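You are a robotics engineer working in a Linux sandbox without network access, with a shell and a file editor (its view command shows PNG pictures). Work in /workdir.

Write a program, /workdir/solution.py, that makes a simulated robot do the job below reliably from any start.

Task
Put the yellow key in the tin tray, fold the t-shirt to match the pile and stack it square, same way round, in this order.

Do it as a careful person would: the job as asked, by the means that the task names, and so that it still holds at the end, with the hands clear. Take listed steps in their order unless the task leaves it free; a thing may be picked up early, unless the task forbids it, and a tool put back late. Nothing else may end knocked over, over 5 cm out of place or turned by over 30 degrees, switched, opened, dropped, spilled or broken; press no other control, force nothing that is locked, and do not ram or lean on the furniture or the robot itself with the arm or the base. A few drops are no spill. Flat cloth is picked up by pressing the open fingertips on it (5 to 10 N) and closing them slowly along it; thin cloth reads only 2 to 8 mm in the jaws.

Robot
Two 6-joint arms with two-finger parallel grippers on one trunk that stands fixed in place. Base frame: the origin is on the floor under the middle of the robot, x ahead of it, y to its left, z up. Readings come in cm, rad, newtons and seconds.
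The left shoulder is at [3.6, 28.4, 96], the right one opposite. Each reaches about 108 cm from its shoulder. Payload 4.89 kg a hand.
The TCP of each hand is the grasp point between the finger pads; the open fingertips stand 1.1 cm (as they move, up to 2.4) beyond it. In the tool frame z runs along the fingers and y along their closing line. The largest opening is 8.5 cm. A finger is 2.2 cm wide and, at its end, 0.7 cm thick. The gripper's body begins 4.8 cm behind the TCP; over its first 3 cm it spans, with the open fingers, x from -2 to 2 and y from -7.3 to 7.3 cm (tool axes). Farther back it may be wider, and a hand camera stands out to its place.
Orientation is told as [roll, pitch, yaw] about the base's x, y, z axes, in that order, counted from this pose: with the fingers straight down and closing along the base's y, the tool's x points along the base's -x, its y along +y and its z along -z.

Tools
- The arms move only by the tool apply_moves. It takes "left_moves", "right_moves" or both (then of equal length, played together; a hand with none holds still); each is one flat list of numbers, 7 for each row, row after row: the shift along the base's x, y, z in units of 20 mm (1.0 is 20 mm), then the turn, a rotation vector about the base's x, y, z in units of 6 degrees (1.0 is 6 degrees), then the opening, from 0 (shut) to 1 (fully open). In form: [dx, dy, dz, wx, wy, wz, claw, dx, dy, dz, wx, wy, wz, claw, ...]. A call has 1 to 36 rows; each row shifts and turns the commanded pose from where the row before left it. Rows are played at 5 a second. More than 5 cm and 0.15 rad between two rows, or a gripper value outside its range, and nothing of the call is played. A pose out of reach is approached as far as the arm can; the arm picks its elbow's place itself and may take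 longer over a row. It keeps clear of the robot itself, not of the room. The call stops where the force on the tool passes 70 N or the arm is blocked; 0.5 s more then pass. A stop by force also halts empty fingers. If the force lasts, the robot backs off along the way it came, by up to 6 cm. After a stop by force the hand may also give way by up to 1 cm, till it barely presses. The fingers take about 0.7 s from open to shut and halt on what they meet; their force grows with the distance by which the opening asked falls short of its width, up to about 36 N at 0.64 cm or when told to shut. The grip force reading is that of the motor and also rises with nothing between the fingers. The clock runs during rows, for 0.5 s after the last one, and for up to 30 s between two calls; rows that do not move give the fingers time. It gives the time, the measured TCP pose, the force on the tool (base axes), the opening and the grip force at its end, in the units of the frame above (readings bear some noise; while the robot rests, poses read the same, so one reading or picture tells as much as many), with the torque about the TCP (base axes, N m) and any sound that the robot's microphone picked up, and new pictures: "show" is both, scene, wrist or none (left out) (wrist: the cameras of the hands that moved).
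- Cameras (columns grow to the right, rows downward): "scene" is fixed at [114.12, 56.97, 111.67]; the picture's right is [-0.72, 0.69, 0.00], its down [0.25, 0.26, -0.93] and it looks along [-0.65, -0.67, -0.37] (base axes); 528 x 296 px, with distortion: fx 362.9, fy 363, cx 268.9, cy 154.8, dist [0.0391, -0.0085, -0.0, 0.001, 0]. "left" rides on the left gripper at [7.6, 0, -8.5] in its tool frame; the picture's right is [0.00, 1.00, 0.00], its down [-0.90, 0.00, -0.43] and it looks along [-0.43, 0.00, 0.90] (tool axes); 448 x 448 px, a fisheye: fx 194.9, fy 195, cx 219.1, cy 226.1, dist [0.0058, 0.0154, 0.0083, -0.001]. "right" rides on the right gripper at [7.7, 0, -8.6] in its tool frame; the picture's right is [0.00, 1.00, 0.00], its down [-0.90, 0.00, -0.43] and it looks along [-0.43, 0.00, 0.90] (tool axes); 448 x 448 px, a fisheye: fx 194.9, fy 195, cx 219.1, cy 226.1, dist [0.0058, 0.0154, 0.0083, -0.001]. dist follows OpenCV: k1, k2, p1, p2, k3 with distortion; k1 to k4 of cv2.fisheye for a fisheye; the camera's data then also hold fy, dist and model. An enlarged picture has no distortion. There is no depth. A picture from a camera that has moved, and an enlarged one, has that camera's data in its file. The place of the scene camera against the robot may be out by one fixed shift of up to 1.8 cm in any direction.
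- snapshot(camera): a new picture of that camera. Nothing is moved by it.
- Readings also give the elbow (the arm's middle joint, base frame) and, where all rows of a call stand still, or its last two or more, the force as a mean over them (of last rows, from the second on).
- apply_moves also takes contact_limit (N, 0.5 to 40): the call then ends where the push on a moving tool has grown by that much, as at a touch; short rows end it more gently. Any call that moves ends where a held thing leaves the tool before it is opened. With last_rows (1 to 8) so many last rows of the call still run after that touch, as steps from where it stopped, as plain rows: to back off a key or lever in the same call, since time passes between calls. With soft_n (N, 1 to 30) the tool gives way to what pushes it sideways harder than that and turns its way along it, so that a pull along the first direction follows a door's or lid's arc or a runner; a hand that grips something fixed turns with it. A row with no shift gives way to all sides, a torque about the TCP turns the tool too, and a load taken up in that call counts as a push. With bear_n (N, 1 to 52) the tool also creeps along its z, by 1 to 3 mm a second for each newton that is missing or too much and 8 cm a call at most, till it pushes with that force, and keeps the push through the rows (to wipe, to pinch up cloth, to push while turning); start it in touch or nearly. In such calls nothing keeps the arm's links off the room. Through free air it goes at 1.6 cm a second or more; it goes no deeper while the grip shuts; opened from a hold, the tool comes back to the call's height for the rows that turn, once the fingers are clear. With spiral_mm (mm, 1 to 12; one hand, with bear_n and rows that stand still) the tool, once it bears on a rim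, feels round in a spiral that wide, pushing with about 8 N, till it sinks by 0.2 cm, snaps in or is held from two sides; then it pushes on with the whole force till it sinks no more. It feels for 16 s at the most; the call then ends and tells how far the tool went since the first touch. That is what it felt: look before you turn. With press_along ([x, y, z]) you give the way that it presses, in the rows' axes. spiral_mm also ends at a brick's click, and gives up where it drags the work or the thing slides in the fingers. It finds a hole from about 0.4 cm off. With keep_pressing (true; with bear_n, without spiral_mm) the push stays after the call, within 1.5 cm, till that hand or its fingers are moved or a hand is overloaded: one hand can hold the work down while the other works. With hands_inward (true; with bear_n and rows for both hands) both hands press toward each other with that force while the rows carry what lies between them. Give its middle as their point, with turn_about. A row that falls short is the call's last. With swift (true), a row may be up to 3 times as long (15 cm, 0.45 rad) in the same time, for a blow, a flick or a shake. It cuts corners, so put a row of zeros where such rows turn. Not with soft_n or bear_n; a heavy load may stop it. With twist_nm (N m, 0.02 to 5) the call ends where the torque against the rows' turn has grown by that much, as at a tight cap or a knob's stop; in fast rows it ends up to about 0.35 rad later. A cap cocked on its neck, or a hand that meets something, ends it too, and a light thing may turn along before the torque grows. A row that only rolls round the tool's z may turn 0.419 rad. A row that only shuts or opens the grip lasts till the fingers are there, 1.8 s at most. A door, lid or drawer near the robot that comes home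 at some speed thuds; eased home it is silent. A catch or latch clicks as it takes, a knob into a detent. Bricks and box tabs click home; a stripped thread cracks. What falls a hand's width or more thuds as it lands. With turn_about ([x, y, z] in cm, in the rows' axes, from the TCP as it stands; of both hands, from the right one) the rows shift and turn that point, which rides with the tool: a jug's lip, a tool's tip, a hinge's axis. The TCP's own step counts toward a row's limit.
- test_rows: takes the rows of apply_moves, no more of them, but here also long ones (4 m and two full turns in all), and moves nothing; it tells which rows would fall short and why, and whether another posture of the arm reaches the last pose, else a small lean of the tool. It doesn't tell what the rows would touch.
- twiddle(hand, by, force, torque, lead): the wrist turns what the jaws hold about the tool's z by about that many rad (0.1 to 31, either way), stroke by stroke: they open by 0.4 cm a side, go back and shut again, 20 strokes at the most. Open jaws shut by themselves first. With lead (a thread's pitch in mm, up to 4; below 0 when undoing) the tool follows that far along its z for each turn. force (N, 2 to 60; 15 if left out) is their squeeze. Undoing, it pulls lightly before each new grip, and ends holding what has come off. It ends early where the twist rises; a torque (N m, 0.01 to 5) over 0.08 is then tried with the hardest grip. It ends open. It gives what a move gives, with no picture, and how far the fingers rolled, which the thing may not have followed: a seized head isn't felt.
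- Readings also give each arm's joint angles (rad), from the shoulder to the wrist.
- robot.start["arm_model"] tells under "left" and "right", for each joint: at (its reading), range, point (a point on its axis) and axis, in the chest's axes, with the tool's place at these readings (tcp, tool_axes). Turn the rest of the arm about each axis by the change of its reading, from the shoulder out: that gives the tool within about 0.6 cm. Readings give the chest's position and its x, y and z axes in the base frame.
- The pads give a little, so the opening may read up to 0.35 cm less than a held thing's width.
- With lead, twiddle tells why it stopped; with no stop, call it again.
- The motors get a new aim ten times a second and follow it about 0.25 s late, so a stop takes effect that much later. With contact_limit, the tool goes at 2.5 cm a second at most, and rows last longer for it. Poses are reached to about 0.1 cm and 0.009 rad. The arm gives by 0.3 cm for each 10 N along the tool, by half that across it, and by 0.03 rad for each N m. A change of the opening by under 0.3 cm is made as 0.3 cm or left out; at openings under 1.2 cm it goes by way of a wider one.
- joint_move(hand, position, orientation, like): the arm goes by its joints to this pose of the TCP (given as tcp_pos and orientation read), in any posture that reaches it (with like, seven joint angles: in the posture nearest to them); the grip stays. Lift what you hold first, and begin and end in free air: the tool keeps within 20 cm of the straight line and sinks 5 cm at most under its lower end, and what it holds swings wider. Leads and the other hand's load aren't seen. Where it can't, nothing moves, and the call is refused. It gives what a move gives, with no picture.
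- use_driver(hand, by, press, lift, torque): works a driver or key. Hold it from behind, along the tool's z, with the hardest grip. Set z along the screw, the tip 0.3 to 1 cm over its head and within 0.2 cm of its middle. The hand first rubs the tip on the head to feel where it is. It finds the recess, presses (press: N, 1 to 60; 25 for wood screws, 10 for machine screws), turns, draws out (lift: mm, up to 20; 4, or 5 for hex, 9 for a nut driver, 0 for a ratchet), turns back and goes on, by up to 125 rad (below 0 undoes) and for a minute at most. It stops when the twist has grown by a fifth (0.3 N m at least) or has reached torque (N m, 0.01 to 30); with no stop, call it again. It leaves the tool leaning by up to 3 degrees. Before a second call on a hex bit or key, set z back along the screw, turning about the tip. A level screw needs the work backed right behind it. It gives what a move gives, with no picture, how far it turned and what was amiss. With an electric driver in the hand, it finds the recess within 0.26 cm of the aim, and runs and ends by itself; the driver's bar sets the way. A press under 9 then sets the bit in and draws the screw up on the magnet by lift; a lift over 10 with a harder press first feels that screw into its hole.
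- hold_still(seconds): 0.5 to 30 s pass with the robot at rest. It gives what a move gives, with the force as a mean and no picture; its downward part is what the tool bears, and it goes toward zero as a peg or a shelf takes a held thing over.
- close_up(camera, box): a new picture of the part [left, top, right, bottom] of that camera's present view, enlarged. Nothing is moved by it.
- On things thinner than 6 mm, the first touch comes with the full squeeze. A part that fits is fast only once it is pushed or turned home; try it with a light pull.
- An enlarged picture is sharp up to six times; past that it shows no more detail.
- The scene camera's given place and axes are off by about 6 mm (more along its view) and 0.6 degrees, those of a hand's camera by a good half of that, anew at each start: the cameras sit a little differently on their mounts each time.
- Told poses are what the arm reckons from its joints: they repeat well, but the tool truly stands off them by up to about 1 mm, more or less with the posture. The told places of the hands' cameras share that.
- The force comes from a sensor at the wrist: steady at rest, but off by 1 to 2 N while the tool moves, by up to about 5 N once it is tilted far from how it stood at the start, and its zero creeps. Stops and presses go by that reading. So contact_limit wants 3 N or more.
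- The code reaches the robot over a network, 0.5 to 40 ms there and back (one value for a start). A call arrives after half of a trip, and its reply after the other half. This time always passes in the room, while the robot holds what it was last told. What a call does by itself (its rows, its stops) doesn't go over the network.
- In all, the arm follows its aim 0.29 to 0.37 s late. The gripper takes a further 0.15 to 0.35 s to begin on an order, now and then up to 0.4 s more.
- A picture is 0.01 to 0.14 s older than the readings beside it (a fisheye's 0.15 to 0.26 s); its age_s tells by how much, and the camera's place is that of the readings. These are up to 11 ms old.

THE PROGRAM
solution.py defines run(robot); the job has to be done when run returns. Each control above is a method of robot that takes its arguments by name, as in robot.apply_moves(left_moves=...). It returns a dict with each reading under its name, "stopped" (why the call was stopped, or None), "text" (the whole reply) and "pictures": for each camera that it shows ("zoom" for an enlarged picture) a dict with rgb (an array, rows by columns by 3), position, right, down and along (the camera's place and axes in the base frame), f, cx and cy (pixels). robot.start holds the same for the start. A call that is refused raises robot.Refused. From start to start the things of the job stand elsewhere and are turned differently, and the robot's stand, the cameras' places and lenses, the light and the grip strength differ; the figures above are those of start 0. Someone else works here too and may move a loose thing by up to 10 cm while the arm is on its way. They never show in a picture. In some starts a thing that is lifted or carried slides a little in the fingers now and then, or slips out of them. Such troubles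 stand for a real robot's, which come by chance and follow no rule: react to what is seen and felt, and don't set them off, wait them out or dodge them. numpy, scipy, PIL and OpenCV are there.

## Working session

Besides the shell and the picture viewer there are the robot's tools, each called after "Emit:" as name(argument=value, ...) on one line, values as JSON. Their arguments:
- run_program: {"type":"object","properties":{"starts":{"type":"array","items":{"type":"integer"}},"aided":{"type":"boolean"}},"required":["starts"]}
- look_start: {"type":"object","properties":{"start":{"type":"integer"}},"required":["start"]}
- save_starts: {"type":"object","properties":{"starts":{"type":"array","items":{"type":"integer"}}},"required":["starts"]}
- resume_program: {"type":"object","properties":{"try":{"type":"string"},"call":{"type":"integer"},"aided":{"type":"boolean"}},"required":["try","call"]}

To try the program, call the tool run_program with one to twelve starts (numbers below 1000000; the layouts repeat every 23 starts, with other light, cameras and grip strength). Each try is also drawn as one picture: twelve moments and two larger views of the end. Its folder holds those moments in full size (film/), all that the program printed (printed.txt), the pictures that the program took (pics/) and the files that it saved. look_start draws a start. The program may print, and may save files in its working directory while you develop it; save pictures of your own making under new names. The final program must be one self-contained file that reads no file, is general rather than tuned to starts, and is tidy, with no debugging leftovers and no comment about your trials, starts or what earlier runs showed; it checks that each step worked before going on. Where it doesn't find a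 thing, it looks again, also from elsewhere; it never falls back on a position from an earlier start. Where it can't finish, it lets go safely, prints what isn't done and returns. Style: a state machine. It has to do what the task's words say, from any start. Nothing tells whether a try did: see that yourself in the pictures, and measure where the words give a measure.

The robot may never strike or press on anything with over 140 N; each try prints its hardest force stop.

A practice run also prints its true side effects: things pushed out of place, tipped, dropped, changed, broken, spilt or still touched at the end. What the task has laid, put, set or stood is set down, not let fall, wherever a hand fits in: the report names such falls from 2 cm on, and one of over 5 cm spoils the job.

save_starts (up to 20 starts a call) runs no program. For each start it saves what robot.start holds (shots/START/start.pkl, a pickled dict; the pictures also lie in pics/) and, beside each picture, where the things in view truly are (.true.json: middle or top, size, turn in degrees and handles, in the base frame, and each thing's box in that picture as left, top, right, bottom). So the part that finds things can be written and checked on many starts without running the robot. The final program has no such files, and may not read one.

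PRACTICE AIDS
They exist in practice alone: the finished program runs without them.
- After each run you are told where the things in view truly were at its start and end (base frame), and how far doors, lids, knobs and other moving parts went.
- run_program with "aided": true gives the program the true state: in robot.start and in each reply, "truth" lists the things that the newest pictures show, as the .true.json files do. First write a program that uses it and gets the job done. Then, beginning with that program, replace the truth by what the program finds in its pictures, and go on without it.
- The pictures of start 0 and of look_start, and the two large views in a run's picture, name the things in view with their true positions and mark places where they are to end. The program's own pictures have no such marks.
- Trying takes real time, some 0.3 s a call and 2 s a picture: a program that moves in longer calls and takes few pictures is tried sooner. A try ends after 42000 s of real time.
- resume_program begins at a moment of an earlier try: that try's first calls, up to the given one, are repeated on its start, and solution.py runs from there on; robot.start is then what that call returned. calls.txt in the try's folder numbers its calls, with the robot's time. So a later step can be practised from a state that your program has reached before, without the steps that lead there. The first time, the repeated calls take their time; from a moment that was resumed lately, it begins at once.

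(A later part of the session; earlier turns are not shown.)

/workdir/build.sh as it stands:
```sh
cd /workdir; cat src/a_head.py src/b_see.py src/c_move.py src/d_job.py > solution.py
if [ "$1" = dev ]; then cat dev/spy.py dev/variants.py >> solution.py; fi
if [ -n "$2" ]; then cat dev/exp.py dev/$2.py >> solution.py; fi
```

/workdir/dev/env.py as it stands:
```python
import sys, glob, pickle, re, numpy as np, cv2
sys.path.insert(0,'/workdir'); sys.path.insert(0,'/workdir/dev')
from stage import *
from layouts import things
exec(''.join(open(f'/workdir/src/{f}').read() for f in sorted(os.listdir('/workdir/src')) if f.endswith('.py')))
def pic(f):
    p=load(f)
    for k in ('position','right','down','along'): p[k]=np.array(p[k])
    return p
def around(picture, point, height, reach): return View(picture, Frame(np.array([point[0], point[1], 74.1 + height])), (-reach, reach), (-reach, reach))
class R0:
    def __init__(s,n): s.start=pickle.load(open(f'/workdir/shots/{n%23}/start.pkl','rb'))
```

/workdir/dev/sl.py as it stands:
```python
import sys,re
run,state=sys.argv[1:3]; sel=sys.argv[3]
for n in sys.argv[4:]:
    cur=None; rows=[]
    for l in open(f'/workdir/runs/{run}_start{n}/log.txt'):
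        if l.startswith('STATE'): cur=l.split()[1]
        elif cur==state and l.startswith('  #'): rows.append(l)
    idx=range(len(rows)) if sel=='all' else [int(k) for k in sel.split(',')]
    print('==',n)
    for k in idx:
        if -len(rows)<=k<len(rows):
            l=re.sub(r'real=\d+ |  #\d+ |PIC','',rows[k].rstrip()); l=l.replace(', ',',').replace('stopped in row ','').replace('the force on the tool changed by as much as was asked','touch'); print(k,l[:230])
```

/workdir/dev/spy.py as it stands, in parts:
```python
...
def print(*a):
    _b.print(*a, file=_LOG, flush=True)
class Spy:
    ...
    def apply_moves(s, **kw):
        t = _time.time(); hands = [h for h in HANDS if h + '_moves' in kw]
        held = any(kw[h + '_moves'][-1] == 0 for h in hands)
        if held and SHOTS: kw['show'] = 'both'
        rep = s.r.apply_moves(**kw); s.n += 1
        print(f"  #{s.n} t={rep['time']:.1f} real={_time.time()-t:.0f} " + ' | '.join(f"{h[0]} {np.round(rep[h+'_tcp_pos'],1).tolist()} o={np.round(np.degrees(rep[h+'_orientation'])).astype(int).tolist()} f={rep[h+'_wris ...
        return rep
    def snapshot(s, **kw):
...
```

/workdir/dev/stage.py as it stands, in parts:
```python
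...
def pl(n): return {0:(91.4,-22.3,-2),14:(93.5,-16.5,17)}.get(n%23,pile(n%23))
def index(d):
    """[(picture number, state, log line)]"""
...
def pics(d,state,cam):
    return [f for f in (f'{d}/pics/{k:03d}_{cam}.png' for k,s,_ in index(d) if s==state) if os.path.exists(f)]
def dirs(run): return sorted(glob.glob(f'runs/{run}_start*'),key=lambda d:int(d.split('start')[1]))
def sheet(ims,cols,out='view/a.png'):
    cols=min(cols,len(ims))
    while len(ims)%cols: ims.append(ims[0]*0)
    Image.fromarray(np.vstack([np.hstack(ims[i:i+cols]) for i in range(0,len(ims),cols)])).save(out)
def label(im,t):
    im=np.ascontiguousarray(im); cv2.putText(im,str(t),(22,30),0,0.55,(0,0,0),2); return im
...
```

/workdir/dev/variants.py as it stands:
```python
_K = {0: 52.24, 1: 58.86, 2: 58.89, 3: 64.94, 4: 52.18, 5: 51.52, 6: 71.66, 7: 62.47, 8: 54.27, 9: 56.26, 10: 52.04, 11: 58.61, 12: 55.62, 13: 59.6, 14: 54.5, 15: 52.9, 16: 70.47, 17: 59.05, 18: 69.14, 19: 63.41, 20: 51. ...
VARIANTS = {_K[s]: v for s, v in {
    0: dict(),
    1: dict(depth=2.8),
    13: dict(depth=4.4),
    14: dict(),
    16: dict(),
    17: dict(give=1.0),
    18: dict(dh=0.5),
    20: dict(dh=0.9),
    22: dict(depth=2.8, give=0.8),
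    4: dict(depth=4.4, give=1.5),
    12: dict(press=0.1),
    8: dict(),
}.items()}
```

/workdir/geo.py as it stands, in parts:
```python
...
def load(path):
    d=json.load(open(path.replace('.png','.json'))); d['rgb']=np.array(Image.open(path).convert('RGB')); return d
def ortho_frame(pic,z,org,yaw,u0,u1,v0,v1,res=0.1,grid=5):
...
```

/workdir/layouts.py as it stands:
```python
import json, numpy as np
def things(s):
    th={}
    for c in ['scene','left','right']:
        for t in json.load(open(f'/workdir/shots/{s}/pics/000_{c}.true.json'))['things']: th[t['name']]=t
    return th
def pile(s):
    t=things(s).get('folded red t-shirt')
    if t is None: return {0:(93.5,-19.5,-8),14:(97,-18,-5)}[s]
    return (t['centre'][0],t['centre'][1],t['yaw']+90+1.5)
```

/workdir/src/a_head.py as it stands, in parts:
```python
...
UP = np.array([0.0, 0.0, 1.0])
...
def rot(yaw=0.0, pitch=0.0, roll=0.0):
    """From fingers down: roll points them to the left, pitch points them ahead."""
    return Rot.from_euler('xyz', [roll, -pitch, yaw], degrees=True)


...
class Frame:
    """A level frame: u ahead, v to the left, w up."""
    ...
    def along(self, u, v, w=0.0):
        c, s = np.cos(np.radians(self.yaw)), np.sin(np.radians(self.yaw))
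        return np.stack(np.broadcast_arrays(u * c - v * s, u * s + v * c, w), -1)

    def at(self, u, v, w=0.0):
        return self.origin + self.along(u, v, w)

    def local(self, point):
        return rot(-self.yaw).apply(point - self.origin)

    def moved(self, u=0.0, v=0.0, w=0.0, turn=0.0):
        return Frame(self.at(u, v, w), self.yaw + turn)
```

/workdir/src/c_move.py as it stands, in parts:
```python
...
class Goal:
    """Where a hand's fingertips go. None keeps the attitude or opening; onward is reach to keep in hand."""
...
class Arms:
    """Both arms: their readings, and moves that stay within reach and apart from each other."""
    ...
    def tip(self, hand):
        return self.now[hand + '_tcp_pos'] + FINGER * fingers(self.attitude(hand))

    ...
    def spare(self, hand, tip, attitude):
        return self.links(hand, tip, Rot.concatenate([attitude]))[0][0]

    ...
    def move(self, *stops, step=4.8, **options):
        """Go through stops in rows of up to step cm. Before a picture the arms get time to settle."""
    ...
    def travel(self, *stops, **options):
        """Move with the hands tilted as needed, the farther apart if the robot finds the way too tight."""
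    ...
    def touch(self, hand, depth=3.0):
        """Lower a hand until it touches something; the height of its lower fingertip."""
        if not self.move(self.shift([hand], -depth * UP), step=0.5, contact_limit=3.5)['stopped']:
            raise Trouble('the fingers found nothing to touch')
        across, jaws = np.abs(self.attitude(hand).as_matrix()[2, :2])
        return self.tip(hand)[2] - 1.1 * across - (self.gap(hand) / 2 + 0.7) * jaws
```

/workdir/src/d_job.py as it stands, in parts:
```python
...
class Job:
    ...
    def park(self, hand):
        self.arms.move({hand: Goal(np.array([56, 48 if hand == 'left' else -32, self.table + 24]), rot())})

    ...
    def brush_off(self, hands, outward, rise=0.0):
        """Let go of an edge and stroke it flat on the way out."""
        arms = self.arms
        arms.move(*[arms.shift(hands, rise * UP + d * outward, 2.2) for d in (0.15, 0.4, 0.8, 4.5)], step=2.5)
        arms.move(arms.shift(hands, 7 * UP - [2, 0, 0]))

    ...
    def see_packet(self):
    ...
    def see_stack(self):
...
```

View /workdir/view/a.png

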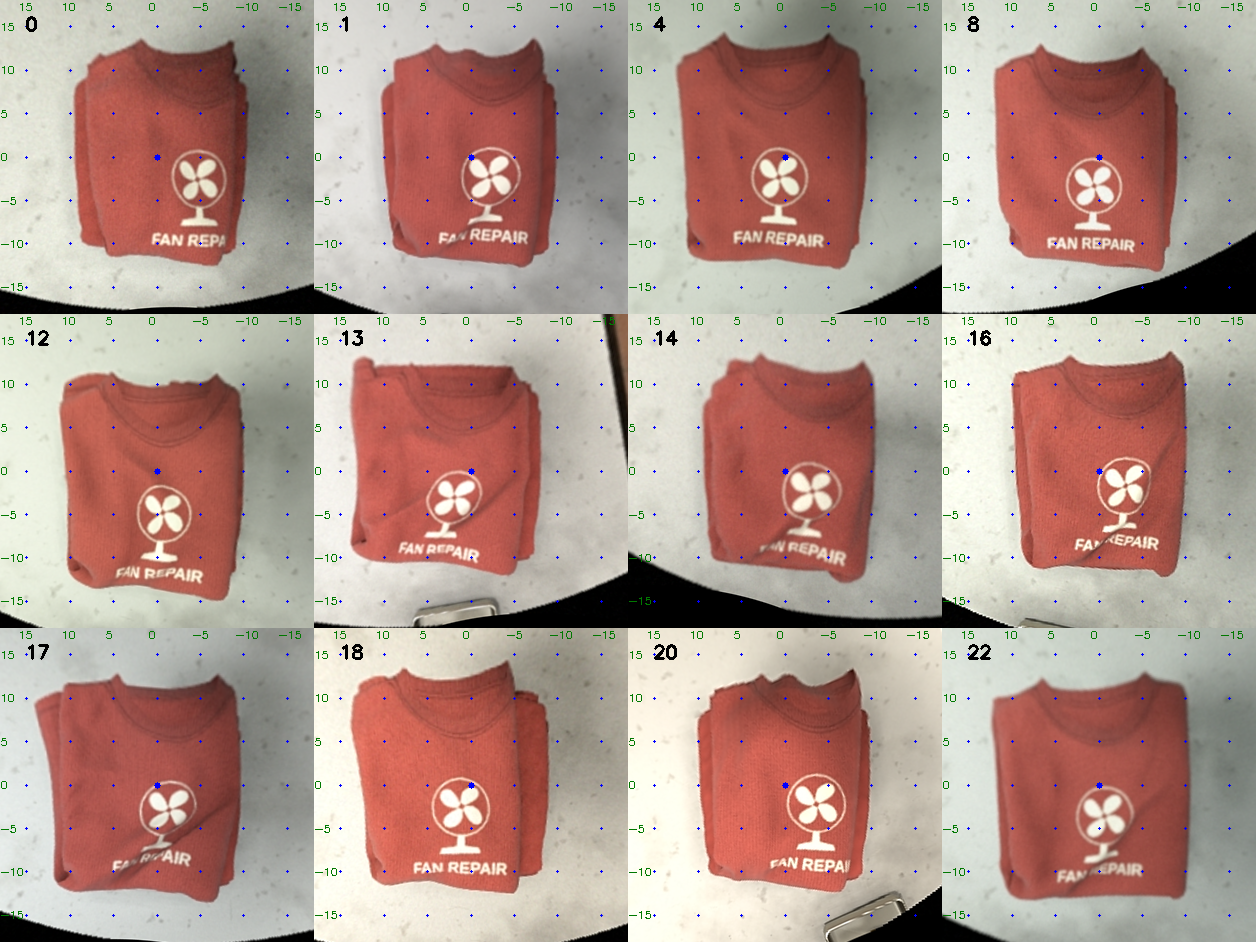

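```bash
cd /workdir; grep -n 'STATE see_packet' -A2 runs/015_start16/log.txt | cut -c1-200; grep -n ' 8[0-9]\.[0-9] s' runs/015_start16/calls.txt; cat > dev/x2.py <<'E'
def experiment(job, arms):
    job.pile = Frame(np.array([80.1, -27.6, 77.4]), 14); job.packet = Frame(np.array([65.2, 19.8, 74.1]), 1.6)
    print('STATE see_packet'); job.see_packet()
    packet, pile = job.packet, job.pile.moved(w=0.8)
    length = job.size[0]
    print('STATE stack')
    job.park('left')
    h = 'right'; wide = 4.2; depth = 3.4
    def tilt(gap): return np.degrees(np.arcsin(0.7 / (max(gap, 0.8) + 0.7)))
    def att(frame, pitch, spin=90): return rot(frame.yaw, pitch) * rot(spin)
    spot = packet.at(-length / 2 + depth - wide / 2, 0)
    arms.move({h: Goal(spot + 9 * UP, att(packet, tilt(wide)), wide)}, {h: Goal(spot + 2.4 * UP)})
    arms.touch(h, 4)
    pin = arms.tip(h) + wide / 2 * rot(packet.yaw, tilt(wide)).apply([1, 0, 0]) - 0.25 * UP
    def sweep(gap, opening):
        longer = 0.0235 * ((wide - 1.2) ** 2 - (gap - 1.2) ** 2)
        return {h: Goal(pin - max(gap, 0.6) / 2 * rot(packet.yaw, tilt(gap)).apply([1, 0, 0]) + longer * UP, att(packet, tilt(gap)), opening)}
    gaps = np.r_[wide, np.linspace(wide, 0, 7), 0, 0]
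    arms.move(*[sweep(g, o) for g, o in zip(gaps, gaps[1:])])
    u0 = packet.local(arms.tip(h))[0]; hang = length / 2 - u0
    print('held', packet.local(arms.tip(h)), hang)
    arms.move(*[{h: Goal(packet.at(u0 + du, 0, w), att(packet, p))} for du, w, p in ((0.8, 4, 25), (4.5, 11, 15))], step=3)
    arms.move(*[{h: Goal(packet.at(u0 + du, 0, w), att(packet, p))} for du, w, p in ((10, 19, 5), (13, hang + 8, 0))], step=3)
    top = pile.at(13.5, 0, hang + 3)
    mid = (arms.tip(h) + top) / 2
    arms.move({h: Goal(mid, rot(7))})
    arms.move({h: Goal(top, att(pile, 0, -90))}, step=4)
    end = -12.0 + (u0 + length / 2)
    path = lambda part, p: {h: Goal(pile.at(13.5 + (end - 13.5) * part, 0, 1.6 + (hang + 1.4) * (1 - part)), att(pile, p, -90))}
    arms.move(path(0.25, 5), path(0.5, 15), step=2.5)
    arms.move(path(0.75, 28), path(1, 40), step=2.5)
    job.brush_off([h], pile.along(-1.1, 0), 0.1)
    print('STATE see_stack'); job.see_stack()
E
sh build.sh dev x2
```

```text
58:STATE see_packet 85.0
59-  #39 t=88.8 real=12 l [73.6, 20.1, 97.1] o=[0, -10, 0] f=[-0.1, 0.5, 0.5] gap=8.52 gf=0.1 | r [84.7, -28.4, 100.2] o=[0, -10, 0] f=[0.3, -0.5, -0.5] gap=8.52 gf=0.1   PIC
60-packet Frame(origin=array([65.23698711, 19.88029981, 74.0778047 ]), yaw=np.float64(1.6174184845101645)) [24.8 21.8] pile Frame(origin=array([ 79.99141532, -27.90297513,  77.3778047 ]), yaw=np.float
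39:39 82.2 s apply_moves
40:40 83.9 s apply_moves
41:41 85.0 s apply_moves
42:42 85.0 s test_rows
43:43 88.8 s apply_moves
```

```bash
cd /workdir; tail -5 solution.py | cut -c1-120; ls runs | tail -3; python3 -c "import ast;ast.parse(open('solution.py').read())"
```

```text
    path = lambda part, p: {h: Goal(pile.at(13.5 + (end - 13.5) * part, 0, 1.6 + (hang + 1.4) * (1 - part)), att(pile, p
    arms.move(path(0.25, 5), path(0.5, 15), step=2.5)
    arms.move(path(0.75, 28), path(1, 40), step=2.5)
    job.brush_off([h], pile.along(-1.1, 0), 0.1)
    print('STATE see_stack'); job.see_stack()
015_start22
015_start4
015_start8
```

Emit:
resume_program(try="015_start16", call=41)

```text
start 16: the program ran to its end; ended at 104 s after 8 calls; force stops 0; side effects: shop tee is still touched; picture: runs/016_start16/film.png
truly, at the start (base frame, cm): yellow key middle [54.5, -4.2, 74.9], turned 170.0 degrees; key tray top [55.0, -27.0, 74.4], turned -90.0 degrees; red t-shirt middle [76.1, 20.8, 74.2], its own corners (two of the hem, then the upper outer ends) [[50.3, 2.3, 74.2], [50.0, 38.8, 74.3], [88.5, 48.4, 74.3], [89.1, -6.5, 74.3]], the middle of its top edge [98.5, 21.0, 74.2], 100% lying open; tin tray middle [55.0, -27.0, 75.1], turned -90.0 degrees; folded red t-shirt middle [80.1, -27.6, 77.1], turned -76.0 degrees; folded red t-shirt middle [80.3, -27.7, 75.0], turned -79.0 degrees
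truly, at the end (base frame, cm): yellow key middle [55.0, -26.9, 75.3], turned -180.0 degrees; key tray top [55.0, -27.0, 74.4], turned -90.0 degrees; red t-shirt middle [68.0, 20.0, 87.4], its own corners (two of the hem, then the upper outer ends) [[68.6, 10.8, 75.6], [70.1, 27.1, 75.5], [72.2, 17.4, 80.9], [69.0, 23.2, 81.9]], the middle of its top edge [70.5, 19.1, 76.5], 11% lying open; switch carton middle [62.0, 82.0, 74.9], turned -96.0 degrees
CRASH
```

```bash
cd /workdir; cut -c1-220 runs/016_start16/log.txt | tail -22; ls runs/016_start16/pics; python3 - <<'E'
import sys; sys.path.insert(0,'dev')
from stage import *
fs=sorted(glob.glob('runs/016_start16/pics/*_scene.png'))[-3:]
ims=[np.array(Image.open(f).convert('RGB').crop((150,20,390,230)).resize((480,420),Image.LANCZOS)) for f in fs]
fs=sorted(glob.glob('runs/016_start16/pics/*_right.png'))[-3:]
ims+=[np.array(Image.open(f).convert('RGB').resize((480,420),Image.LANCZOS)) for f in fs]
sheet(ims,3,'view/b.png')
E
```

```text
STATE see_packet
  #1 t=88.8 real=10 l [72.2, 19.8, 97.1] o=[0, -10, 0] f=[0.0, 0.8, 0.2] gap=8.52 gf=0.0 | r [85.3, -28.5, 100.3] o=[0, -10, 0] f=[0.3, -0.4, -0.6] gap=8.48 gf=0.0   PIC
packet Frame(origin=array([65.20702174, 19.87962157, 74.1       ]), yaw=np.float64(1.5434581918589787)) [24.8 21.6] pile Frame(origin=array([ 80.04708353, -27.8560721 ,  77.4       ]), yaw=np.float64(13.578725857339746))
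STATE stack
  #2 t=91.0 real=6 l [56.0, 48.0, 100.4] o=[0, 0, 0] f=[0.6, 0.4, 0.3] gap=8.52 gf=0.1   
  #3 t=94.6 real=9 r [53.8, 19.6, 78.9] o=[-8, 0, 92] f=[0.4, -0.9, -0.1] gap=4.16 gf=0.1   
  #4 t=96.6 real=43 r [53.8, 19.6, 76.6] o=[-8, 0, 91] f=[0.3, -0.6, 0.9] gap=4.16 gf=0.0 STOP stopped in row 7 (right hand): the force on the tool changed by as much as was asked; the   
  #5 t=99.7 real=102 r [54.8, 19.6, 76.5] o=[-28, 0, 92] f=[-1.3, -2.3, 3.1] gap=0.36 gf=22.9   PIC
held [-9.26661825  0.01027298  0.285417  ] 21.667022012119073
  #6 t=101.4 real=57 r [59.9, 19.7, 87.3] o=[-15, 0, 91] f=[0.4, -1.3, -1.7] gap=0.36 gf=22.6   PIC
  #7 t=103.6 real=71 r [67.8, 19.8, 102.6] o=[-2, 0, 92] f=[0.3, -0.5, -1.3] gap=0.36 gf=22.7  SHORT time: 103.6 left_tcp_pos: [56.05, 48.03, 100.42] left_orientation: [-0.003, 0.002, 0.0] left_wrist_force: [0.4, -0.3, 0
Traceback (most recent call last):
  File "solution.py", line 939, in run
    try: experiment(job, job.arms)
         ~~~~~~~~~~^^^^^^^^^^^^^^^
  File "solution.py", line 963, in experiment
    arms.move(*[{h: Goal(packet.at(u0 + du, 0, w), att(packet, p))} for du, w, p in ((10, 19, 5), (13, hang + 8, 0))], step=3)
    ~~~~~~~~~^^^^^^^^^^^^^^^^^^^^^^^^^^^^^^^^^^^^^^^^^^^^^^^^^^^^^^^^^^^^^^^^^^^^^^^^^^^^^^^^^^^^^^^^^^^^^^^^^^^^^^^^^^^^^^^^^
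  File "solution.py", line 431, in move
    raise Trouble('a hand did not get where it was sent')
<run_path>.Trouble: a hand did not get where it was sent

057_left.json
057_left.png
057_right.json
057_right.png
063_right.json
063_right.png
063_scene.json
063_scene.png
064_right.json
064_right.png
064_scene.json
064_scene.png
065_right.json
065_right.png
065_scene.json
065_scene.png
```

View /workdir/view/b.png

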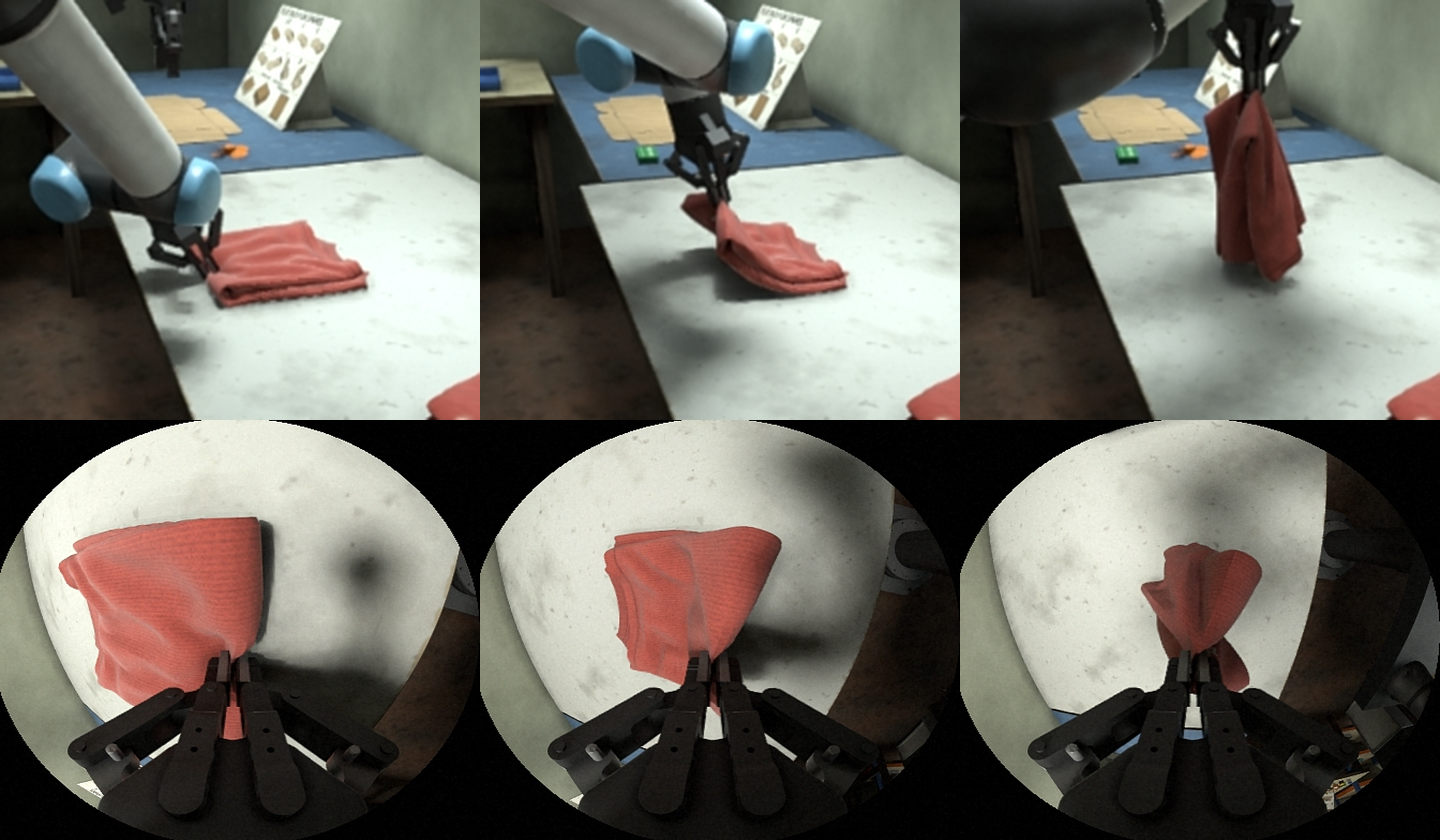

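```bash
cd /workdir; python3 - <<'E'
s=open('dev/spy.py').read()
s=s.replace("""'SHORT ' + rep['text'][:150].replace('\\n', ' ') if 'short' in rep['text'] else ''""","""'SHORT ' + ' '.join(l for l in rep['text'].split('\\n') if 'short' in l)[:260] if 'short' in rep['text'] else ''""")
open('dev/spy.py','w').write(s)
s=open('dev/x2.py').read()
s=s.replace("    job.park('left')\n","    arms.move({'left': Goal(np.array([52, 66, 100.]), rot())})\n")
open('dev/x2.py','w').write(s)
E
grep -c "l for l" dev/spy.py; sh build.sh dev x2
```

```text
1
```

Emit:
resume_program(try="015_start16", call=41)

```text
start 16: the program ran to its end; ended at 105 s after 8 calls; force stops 0; side effects: shop tee is still touched; picture: runs/017_start16/film.png
truly, at the start (base frame, cm): yellow key middle [54.5, -4.2, 74.9], turned 170.0 degrees; key tray top [55.0, -27.0, 74.4], turned -90.0 degrees; red t-shirt middle [76.1, 20.8, 74.2], its own corners (two of the hem, then the upper outer ends) [[50.3, 2.3, 74.2], [50.0, 38.8, 74.3], [88.5, 48.4, 74.3], [89.1, -6.5, 74.3]], the middle of its top edge [98.5, 21.0, 74.2], 100% lying open; tin tray middle [55.0, -27.0, 75.1], turned -90.0 degrees; folded red t-shirt middle [80.1, -27.6, 77.1], turned -76.0 degrees; folded red t-shirt middle [80.3, -27.7, 75.0], turned -79.0 degrees
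truly, at the end (base frame, cm): yellow key middle [55.0, -26.9, 75.3], turned -180.0 degrees; key tray top [55.0, -27.0, 74.4], turned -90.0 degrees; red t-shirt middle [68.1, 20.2, 87.5], its own corners (two of the hem, then the upper outer ends) [[70.0, 14.7, 75.0], [70.7, 27.1, 75.9], [72.2, 16.8, 81.2], [69.7, 23.1, 82.6]], the middle of its top edge [71.4, 19.5, 76.6], 10% lying open; switch carton middle [62.0, 82.0, 74.9], turned -96.0 degrees; orange rotor middle [77.0, 82.0, 74.9], turned -80.0 degrees
CRASH
```

```bash
cd /workdir; grep SHORT runs/017_start16/log.txt | cut -c1-420; python3 - <<'E'
exec(open('dev/env.py').read())
A=Arms(R0(16))
for z in (95,100,103.8): 
    for y in (-88,92): print(z,y,A.spare('right',np.array([68,19.8,z]),rot(y)))
E
```

```text
  #7 t=104.9 real=66 r [67.7, 19.8, 102.6] o=[-2, 0, 92] f=[1.5, 0.0, -0.4] gap=0.32 gf=36.0  SHORT right hand out of reach, approached as far as the arm can: row 7 (row 7: joint 3 at its end (1 is at the shoulder); short by 1.0 cm and 0.017 rad) PIC
95 -88 1.035086375927861
95 92 1.035086375927861
100 -88 -0.685850059212342
100 92 -0.685850059212342
103.8 -88 -2.1696863591310773
103.8 92 -2.1696863591310773
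```

```bash
cd /workdir; python3 - <<'E'
s=open('dev/x2.py').read()
s=s.replace("""    arms.move(*[{h: Goal(packet.at(u0 + du, 0, w), att(packet, p))} for du, w, p in ((0.8, 4, 25), (4.5, 11, 15))], step=3)
    arms.move(*[{h: Goal(packet.at(u0 + du, 0, w), att(packet, p))} for du, w, p in ((10, 19, 5), (13, hang + 8, 0))], step=3)
""","""    arms.travel(*[{h: Goal(packet.at(u0 + du, 0, w), att(packet, p))} for du, w, p in ((0.8, 4, 25), (4.5, 11, 15), (9, 19, 10), (10, hang + 7, 10))], step=3)
""")
s=s.replace("arms.move({h: Goal(mid, rot(7))})","arms.travel({h: Goal(mid, rot(7))})").replace("arms.move({h: Goal(top,","arms.travel({h: Goal(top,").replace("arms.move(path","arms.travel(path")
open('dev/x2.py','w').write(s)
E
sh build.sh dev x2
```

```text
(no output)
```

Emit:
resume_program(try="015_start16", call=41)

```text
start 16: the program ran to its end; ended at 120 s after 14 calls; force stops 0; side effects: none; picture: runs/018_start16/film.png
truly, at the start (base frame, cm): yellow key middle [54.5, -4.2, 74.9], turned 170.0 degrees; key tray top [55.0, -27.0, 74.4], turned -90.0 degrees; red t-shirt middle [76.1, 20.8, 74.2], its own corners (two of the hem, then the upper outer ends) [[50.3, 2.3, 74.2], [50.0, 38.8, 74.3], [88.5, 48.4, 74.3], [89.1, -6.5, 74.3]], the middle of its top edge [98.5, 21.0, 74.2], 100% lying open; tin tray middle [55.0, -27.0, 75.1], turned -90.0 degrees; folded red t-shirt middle [80.1, -27.6, 77.1], turned -76.0 degrees; folded red t-shirt middle [80.3, -27.7, 75.0], turned -79.0 degrees
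truly, at the end (base frame, cm): yellow key middle [55.0, -26.9, 75.3], turned -180.0 degrees; key tray top [55.0, -27.0, 74.4], turned -90.0 degrees; red t-shirt middle [83.9, -28.0, 80.2], its own corners (two of the hem, then the upper outer ends) [[87.2, -20.1, 78.3], [89.1, -31.5, 78.3], [89.6, -24.6, 78.2], [90.5, -30.2, 78.7]], the middle of its top edge [92.4, -25.7, 77.0], 22% lying open; folded red t-shirt middle [80.1, -27.6, 77.1], turned -76.0 degrees; folded red t-shirt middle [80.3, -27.7, 75.0], turned -79.0 degrees; switch carton middle [62.0, 82.0, 74.9], turned -96.0 degrees; tin tray middle [55.0, -27.0, 75.1], turned -90.0 degrees; orange rotor middle [77.0, 82.0, 74.9], turned -80.0 degrees
CRASH
```

```bash
cd /workdir; cut -c1-150 runs/018_start16/log.txt | tail -12; python3 - <<'E'
import sys; sys.path.insert(0,'dev')
from stage import *
fs=sorted(glob.glob('runs/018_start16/pics/*_scene.png'))
ims=[np.array(Image.open(fs[-4]).convert('RGB').crop((200,20,420,240)).resize((400,400),Image.LANCZOS))]
fs=sorted(glob.glob('runs/018_start16/pics/*_right.png'))[-5:]
ims+=[np.array(Image.open(f).convert('RGB').resize((400,400),Image.LANCZOS)) for f in fs[:-1]]
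ims.append(np.ascontiguousarray(ortho_frame(load(fs[-1]),79.5,(80.1,-27.6),14,-18,18,-18,18,0.09))[:400,:400])
sheet([cv2.resize(i,(400,400)) for i in ims],3,'view/b.png')
E
```

```text
  #13 t=120.4 real=8 r [85.2, -28.8, 100.4] o=[0, -10, 0] f=[0.5, -0.9, -0.1] gap=8.52 gf=0.1   PIC
Traceback (most recent call last):
  File "solution.py", line 939, in run
    try: experiment(job, job.arms)
         ~~~~~~~~~~^^^^^^^^^^^^^^^
  File "solution.py", line 972, in experiment
    print('STATE see_stack'); job.see_stack()
                              ~~~~~~~~~~~~~^^
  File "solution.py", line 845, in see_stack
    raise Trouble('the shirt does not lie front up')
<run_path>.Trouble: the shirt does not lie front up
```

View /workdir/view/b.png

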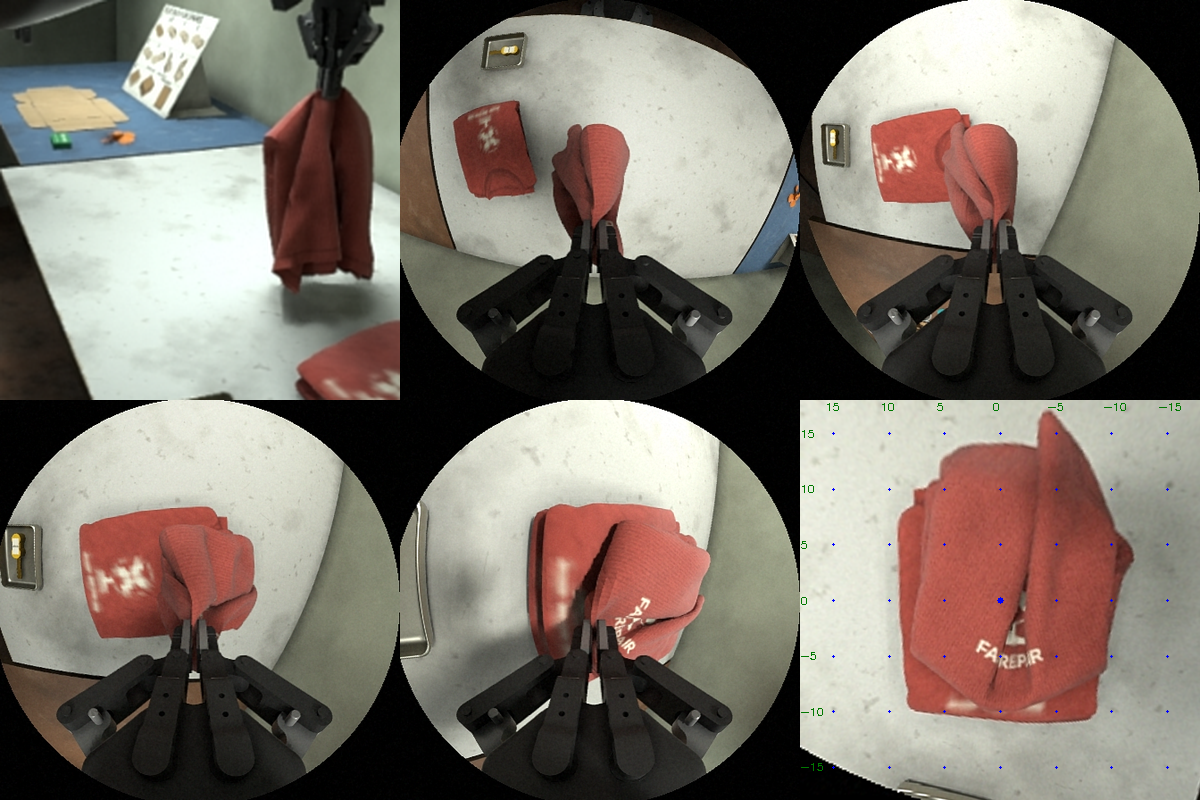

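```bash
cd /workdir; cat > dev/held.py <<'E'
"""Rectified hand pictures of the stack at a moment while it is held."""
import sys; sys.path.insert(0,'/workdir/dev')
from stage import *
run,k,cam,z=sys.argv[1],int(sys.argv[2]),sys.argv[3],float(sys.argv[4]); ims=[]
for d in dirs(run):
    n=int(d.split('start')[1]); f=pics(d,'stack',cam); p=pl(n)
    if len(sys.argv)>5 and str(n) not in sys.argv[5:]: continue
    if len(f)>=-k: ims.append(label(ortho_frame(load(f[k]),z,p[:2],p[2],-18,18,-18,18,0.115),n))
sheet(ims,4)
E
python3 dev/held.py 015 -1 right 80; python3 dev/sl.py 015 stack all 14 16 8 | grep -v 'gap=4\|gap=2\.[12]' | sed 's/ gf=[0-9.]*//g; s/ f=\[[^]]*\]//g'
```

```text
== 14
5 t=143.1 l [65.7,24.4,76.8] o=[28,-9,-38] gap=0.37 | r [82.5,24.9,76.8] o=[30,-25,-2] gap=0.43   
6 t=146.2 l [65.1,33.2,102.7] o=[0,-35,2] gap=0.37 | r [81.6,32.6,102.1] o=[41,-38,-13] gap=0.43   
7 t=153.0 l [86.2,-29.9,100.1] o=[-63,-17,47] gap=0.31 | r [103.0,-26.2,101.1] o=[-9,-27,19] gap=0.4   
8 t=157.8 l [80.9,-11.5,81.2] o=[-52,-3,52] gap=0.31 | r [97.5,-7.3,81.9] o=[-15,-22,13] gap=0.4   
== 16
5 t=101.1 l [55.3,9.9,76.8] o=[28,0,-33] gap=0.44 | r [73.3,11.3,76.9] o=[27,0,2] gap=0.64   
6 t=104.3 l [54.4,19.3,103.0] o=[0,-35,1] gap=0.36 | r [72.6,19.6,103.4] o=[8,-8,1] gap=0.64   
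7 t=110.8 l [72.0,-41.0,100.6] o=[-55,-22,42] gap=0.36 | r [90.5,-38.0,101.7] o=[0,0,14] gap=0.64   
8 t=114.7 l [67.8,-21.7,81.8] o=[-35,0,49] gap=0.32 | r [85.4,-17.2,81.7] o=[-35,0,14] gap=0.6   
== 8
5 t=99.5 l [60.9,26.2,76.8] o=[28,-7,-39] gap=0.64 | r [78.0,26.5,76.8] o=[29,-18,-4] gap=0.52   
6 t=102.9 l [60.4,35.2,102.3] o=[0,-35,0] gap=0.6 | r [77.5,34.1,102.2] o=[35,-30,-10] gap=0.52   
7 t=109.4 l [75.9,-18.6,100.6] o=[0,-35,-16] gap=0.6 | r [93.1,-23.6,101.0] o=[2,-8,-16] gap=0.48   
8 t=113.2 l [82.2,1.2,81.7] o=[-35,0,19] gap=0.52 | r [97.8,-5.0,82.0] o=[18,-24,-28] gap=0.48   
```

View /workdir/view/a.png

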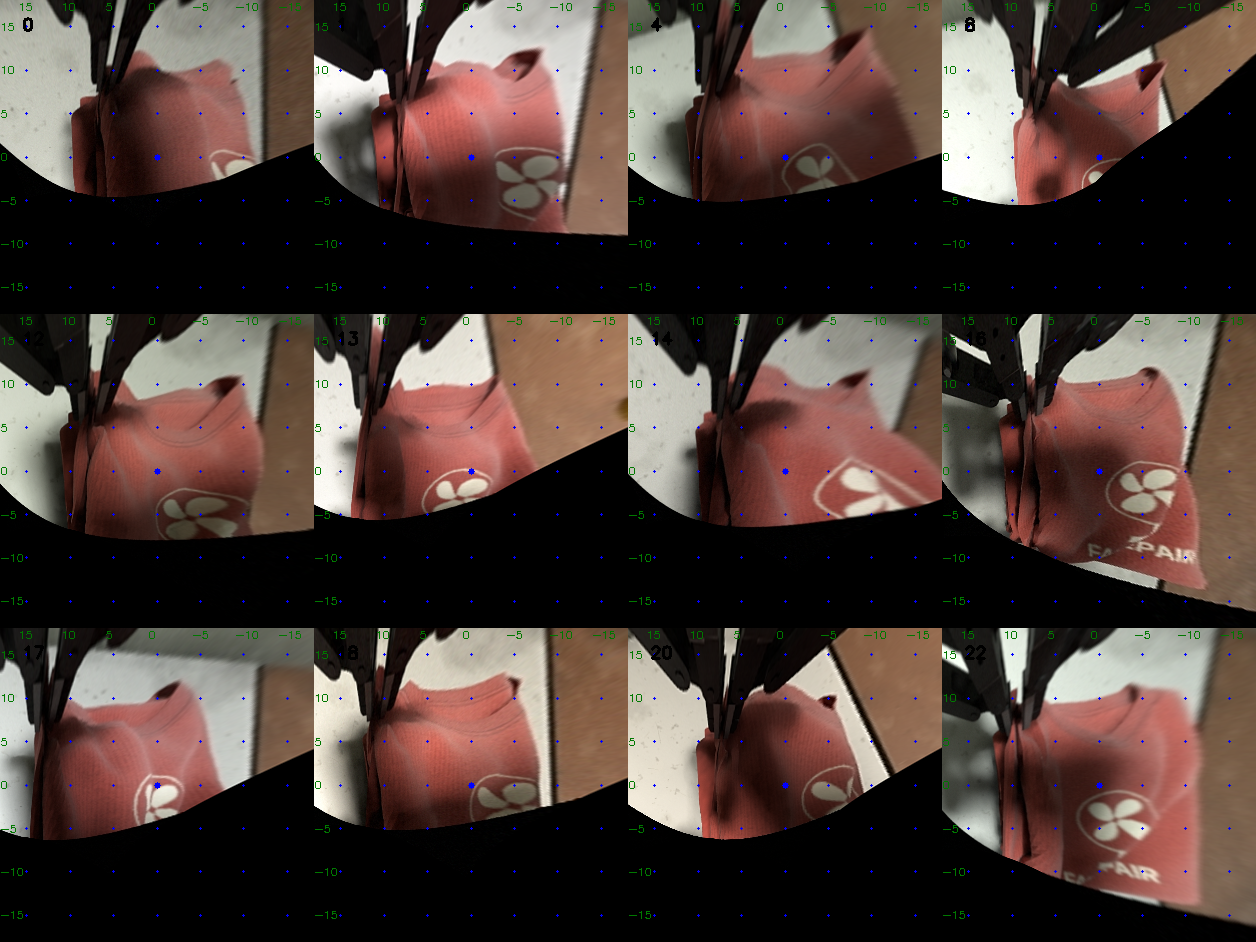

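```bash
cd /workdir; python3 - <<'E'
import sys; sys.path.insert(0,'dev')
from stage import *
ims=[]
for d in dirs('015'):
    n=d.split('start')[1]
    rows=[l for k,s,l in index(d) if s=='stack']
    print(n,[re.findall(r'gap=([\d.]+)',l) for l in rows])
for k in (-4,-3):
  for n in (16,14,20,8,12,18):
    f=pics(f'runs/015_start{n}','stack','left')
    ims.append(label(np.array(Image.open(f[k]).convert('RGB').crop((130,110,330,310)).resize((250,250),Image.LANCZOS)),n))
for k in (-3,-2):
  for n in (16,14,20,8,12,18):
    f=pics(f'runs/015_start{n}','stack','right')
    ims.append(label(np.array(Image.open(f[k]).convert('RGB').crop((80,0,380,300)).resize((250,250),Image.LANCZOS)),n))
sheet(ims,6,'view/b.png')
E
```

```text
0 [['0.45', '0.49'], ['0.38', '0.49'], ['0.38', '0.49'], ['0.38', '0.53']]
1 [['0.2', '0.33'], ['0.2', '0.33'], ['0.49', '0.36'], ['0.26', '0.36'], ['0.26', '0.36'], ['0.26', '0.33']]
4 [['0.72', '0.77'], ['0.72', '0.77'], ['0.67', '0.72'], ['0.67', '0.79']]
8 [['0.64', '0.52'], ['0.6', '0.52'], ['0.6', '0.48'], ['0.52', '0.48']]
12 [['0.65', '0.76'], ['0.59', '0.73'], ['0.51', '0.73'], ['0.51', '0.73']]
13 [['0.64', '0.71'], ['0.64', '0.71'], ['0.6', '0.71'], ['0.6', '0.71']]
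14 [['0.37', '0.43'], ['0.37', '0.43'], ['0.31', '0.4'], ['0.31', '0.4']]
16 [['0.44', '0.64'], ['0.36', '0.64'], ['0.36', '0.64'], ['0.32', '0.6']]
17 [['0.51', '0.65'], ['0.43', '0.59'], ['0.43', '0.59'], ['0.43', '0.59']]
18 [['0.69', '0.72'], ['0.39', '0.69'], ['0.36', '0.63'], ['0.36', '0.69']]
20 [['0.41', '0.41'], ['0.37', '0.37'], ['0.33', '0.37'], ['0.37', '0.37']]
22 [['0.0', '0.68'], ['0.0', '3.34'], ['0.19', '0.68'], ['0.65', '0.8'], ['0.46', '0.76'], ['0.42', '0.76'], ['0.42', '0.76']]
```

View /workdir/view/b.png

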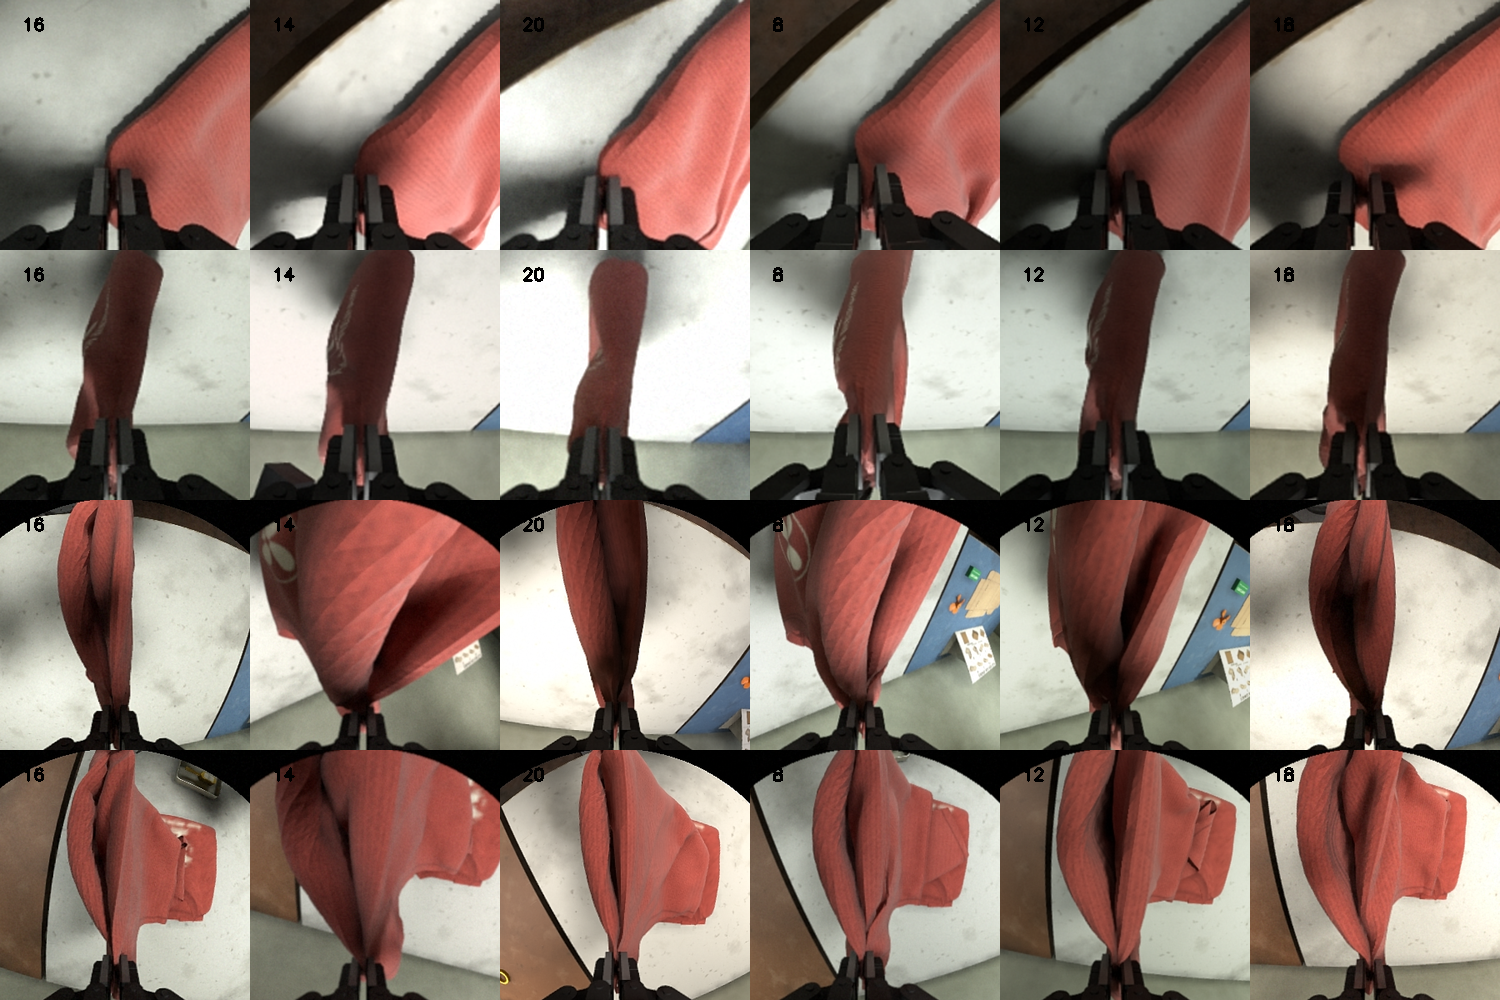

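```bash
cd /workdir; python3 dev/held.py 015 -2 right 78.8
```

```text
(no output)
```

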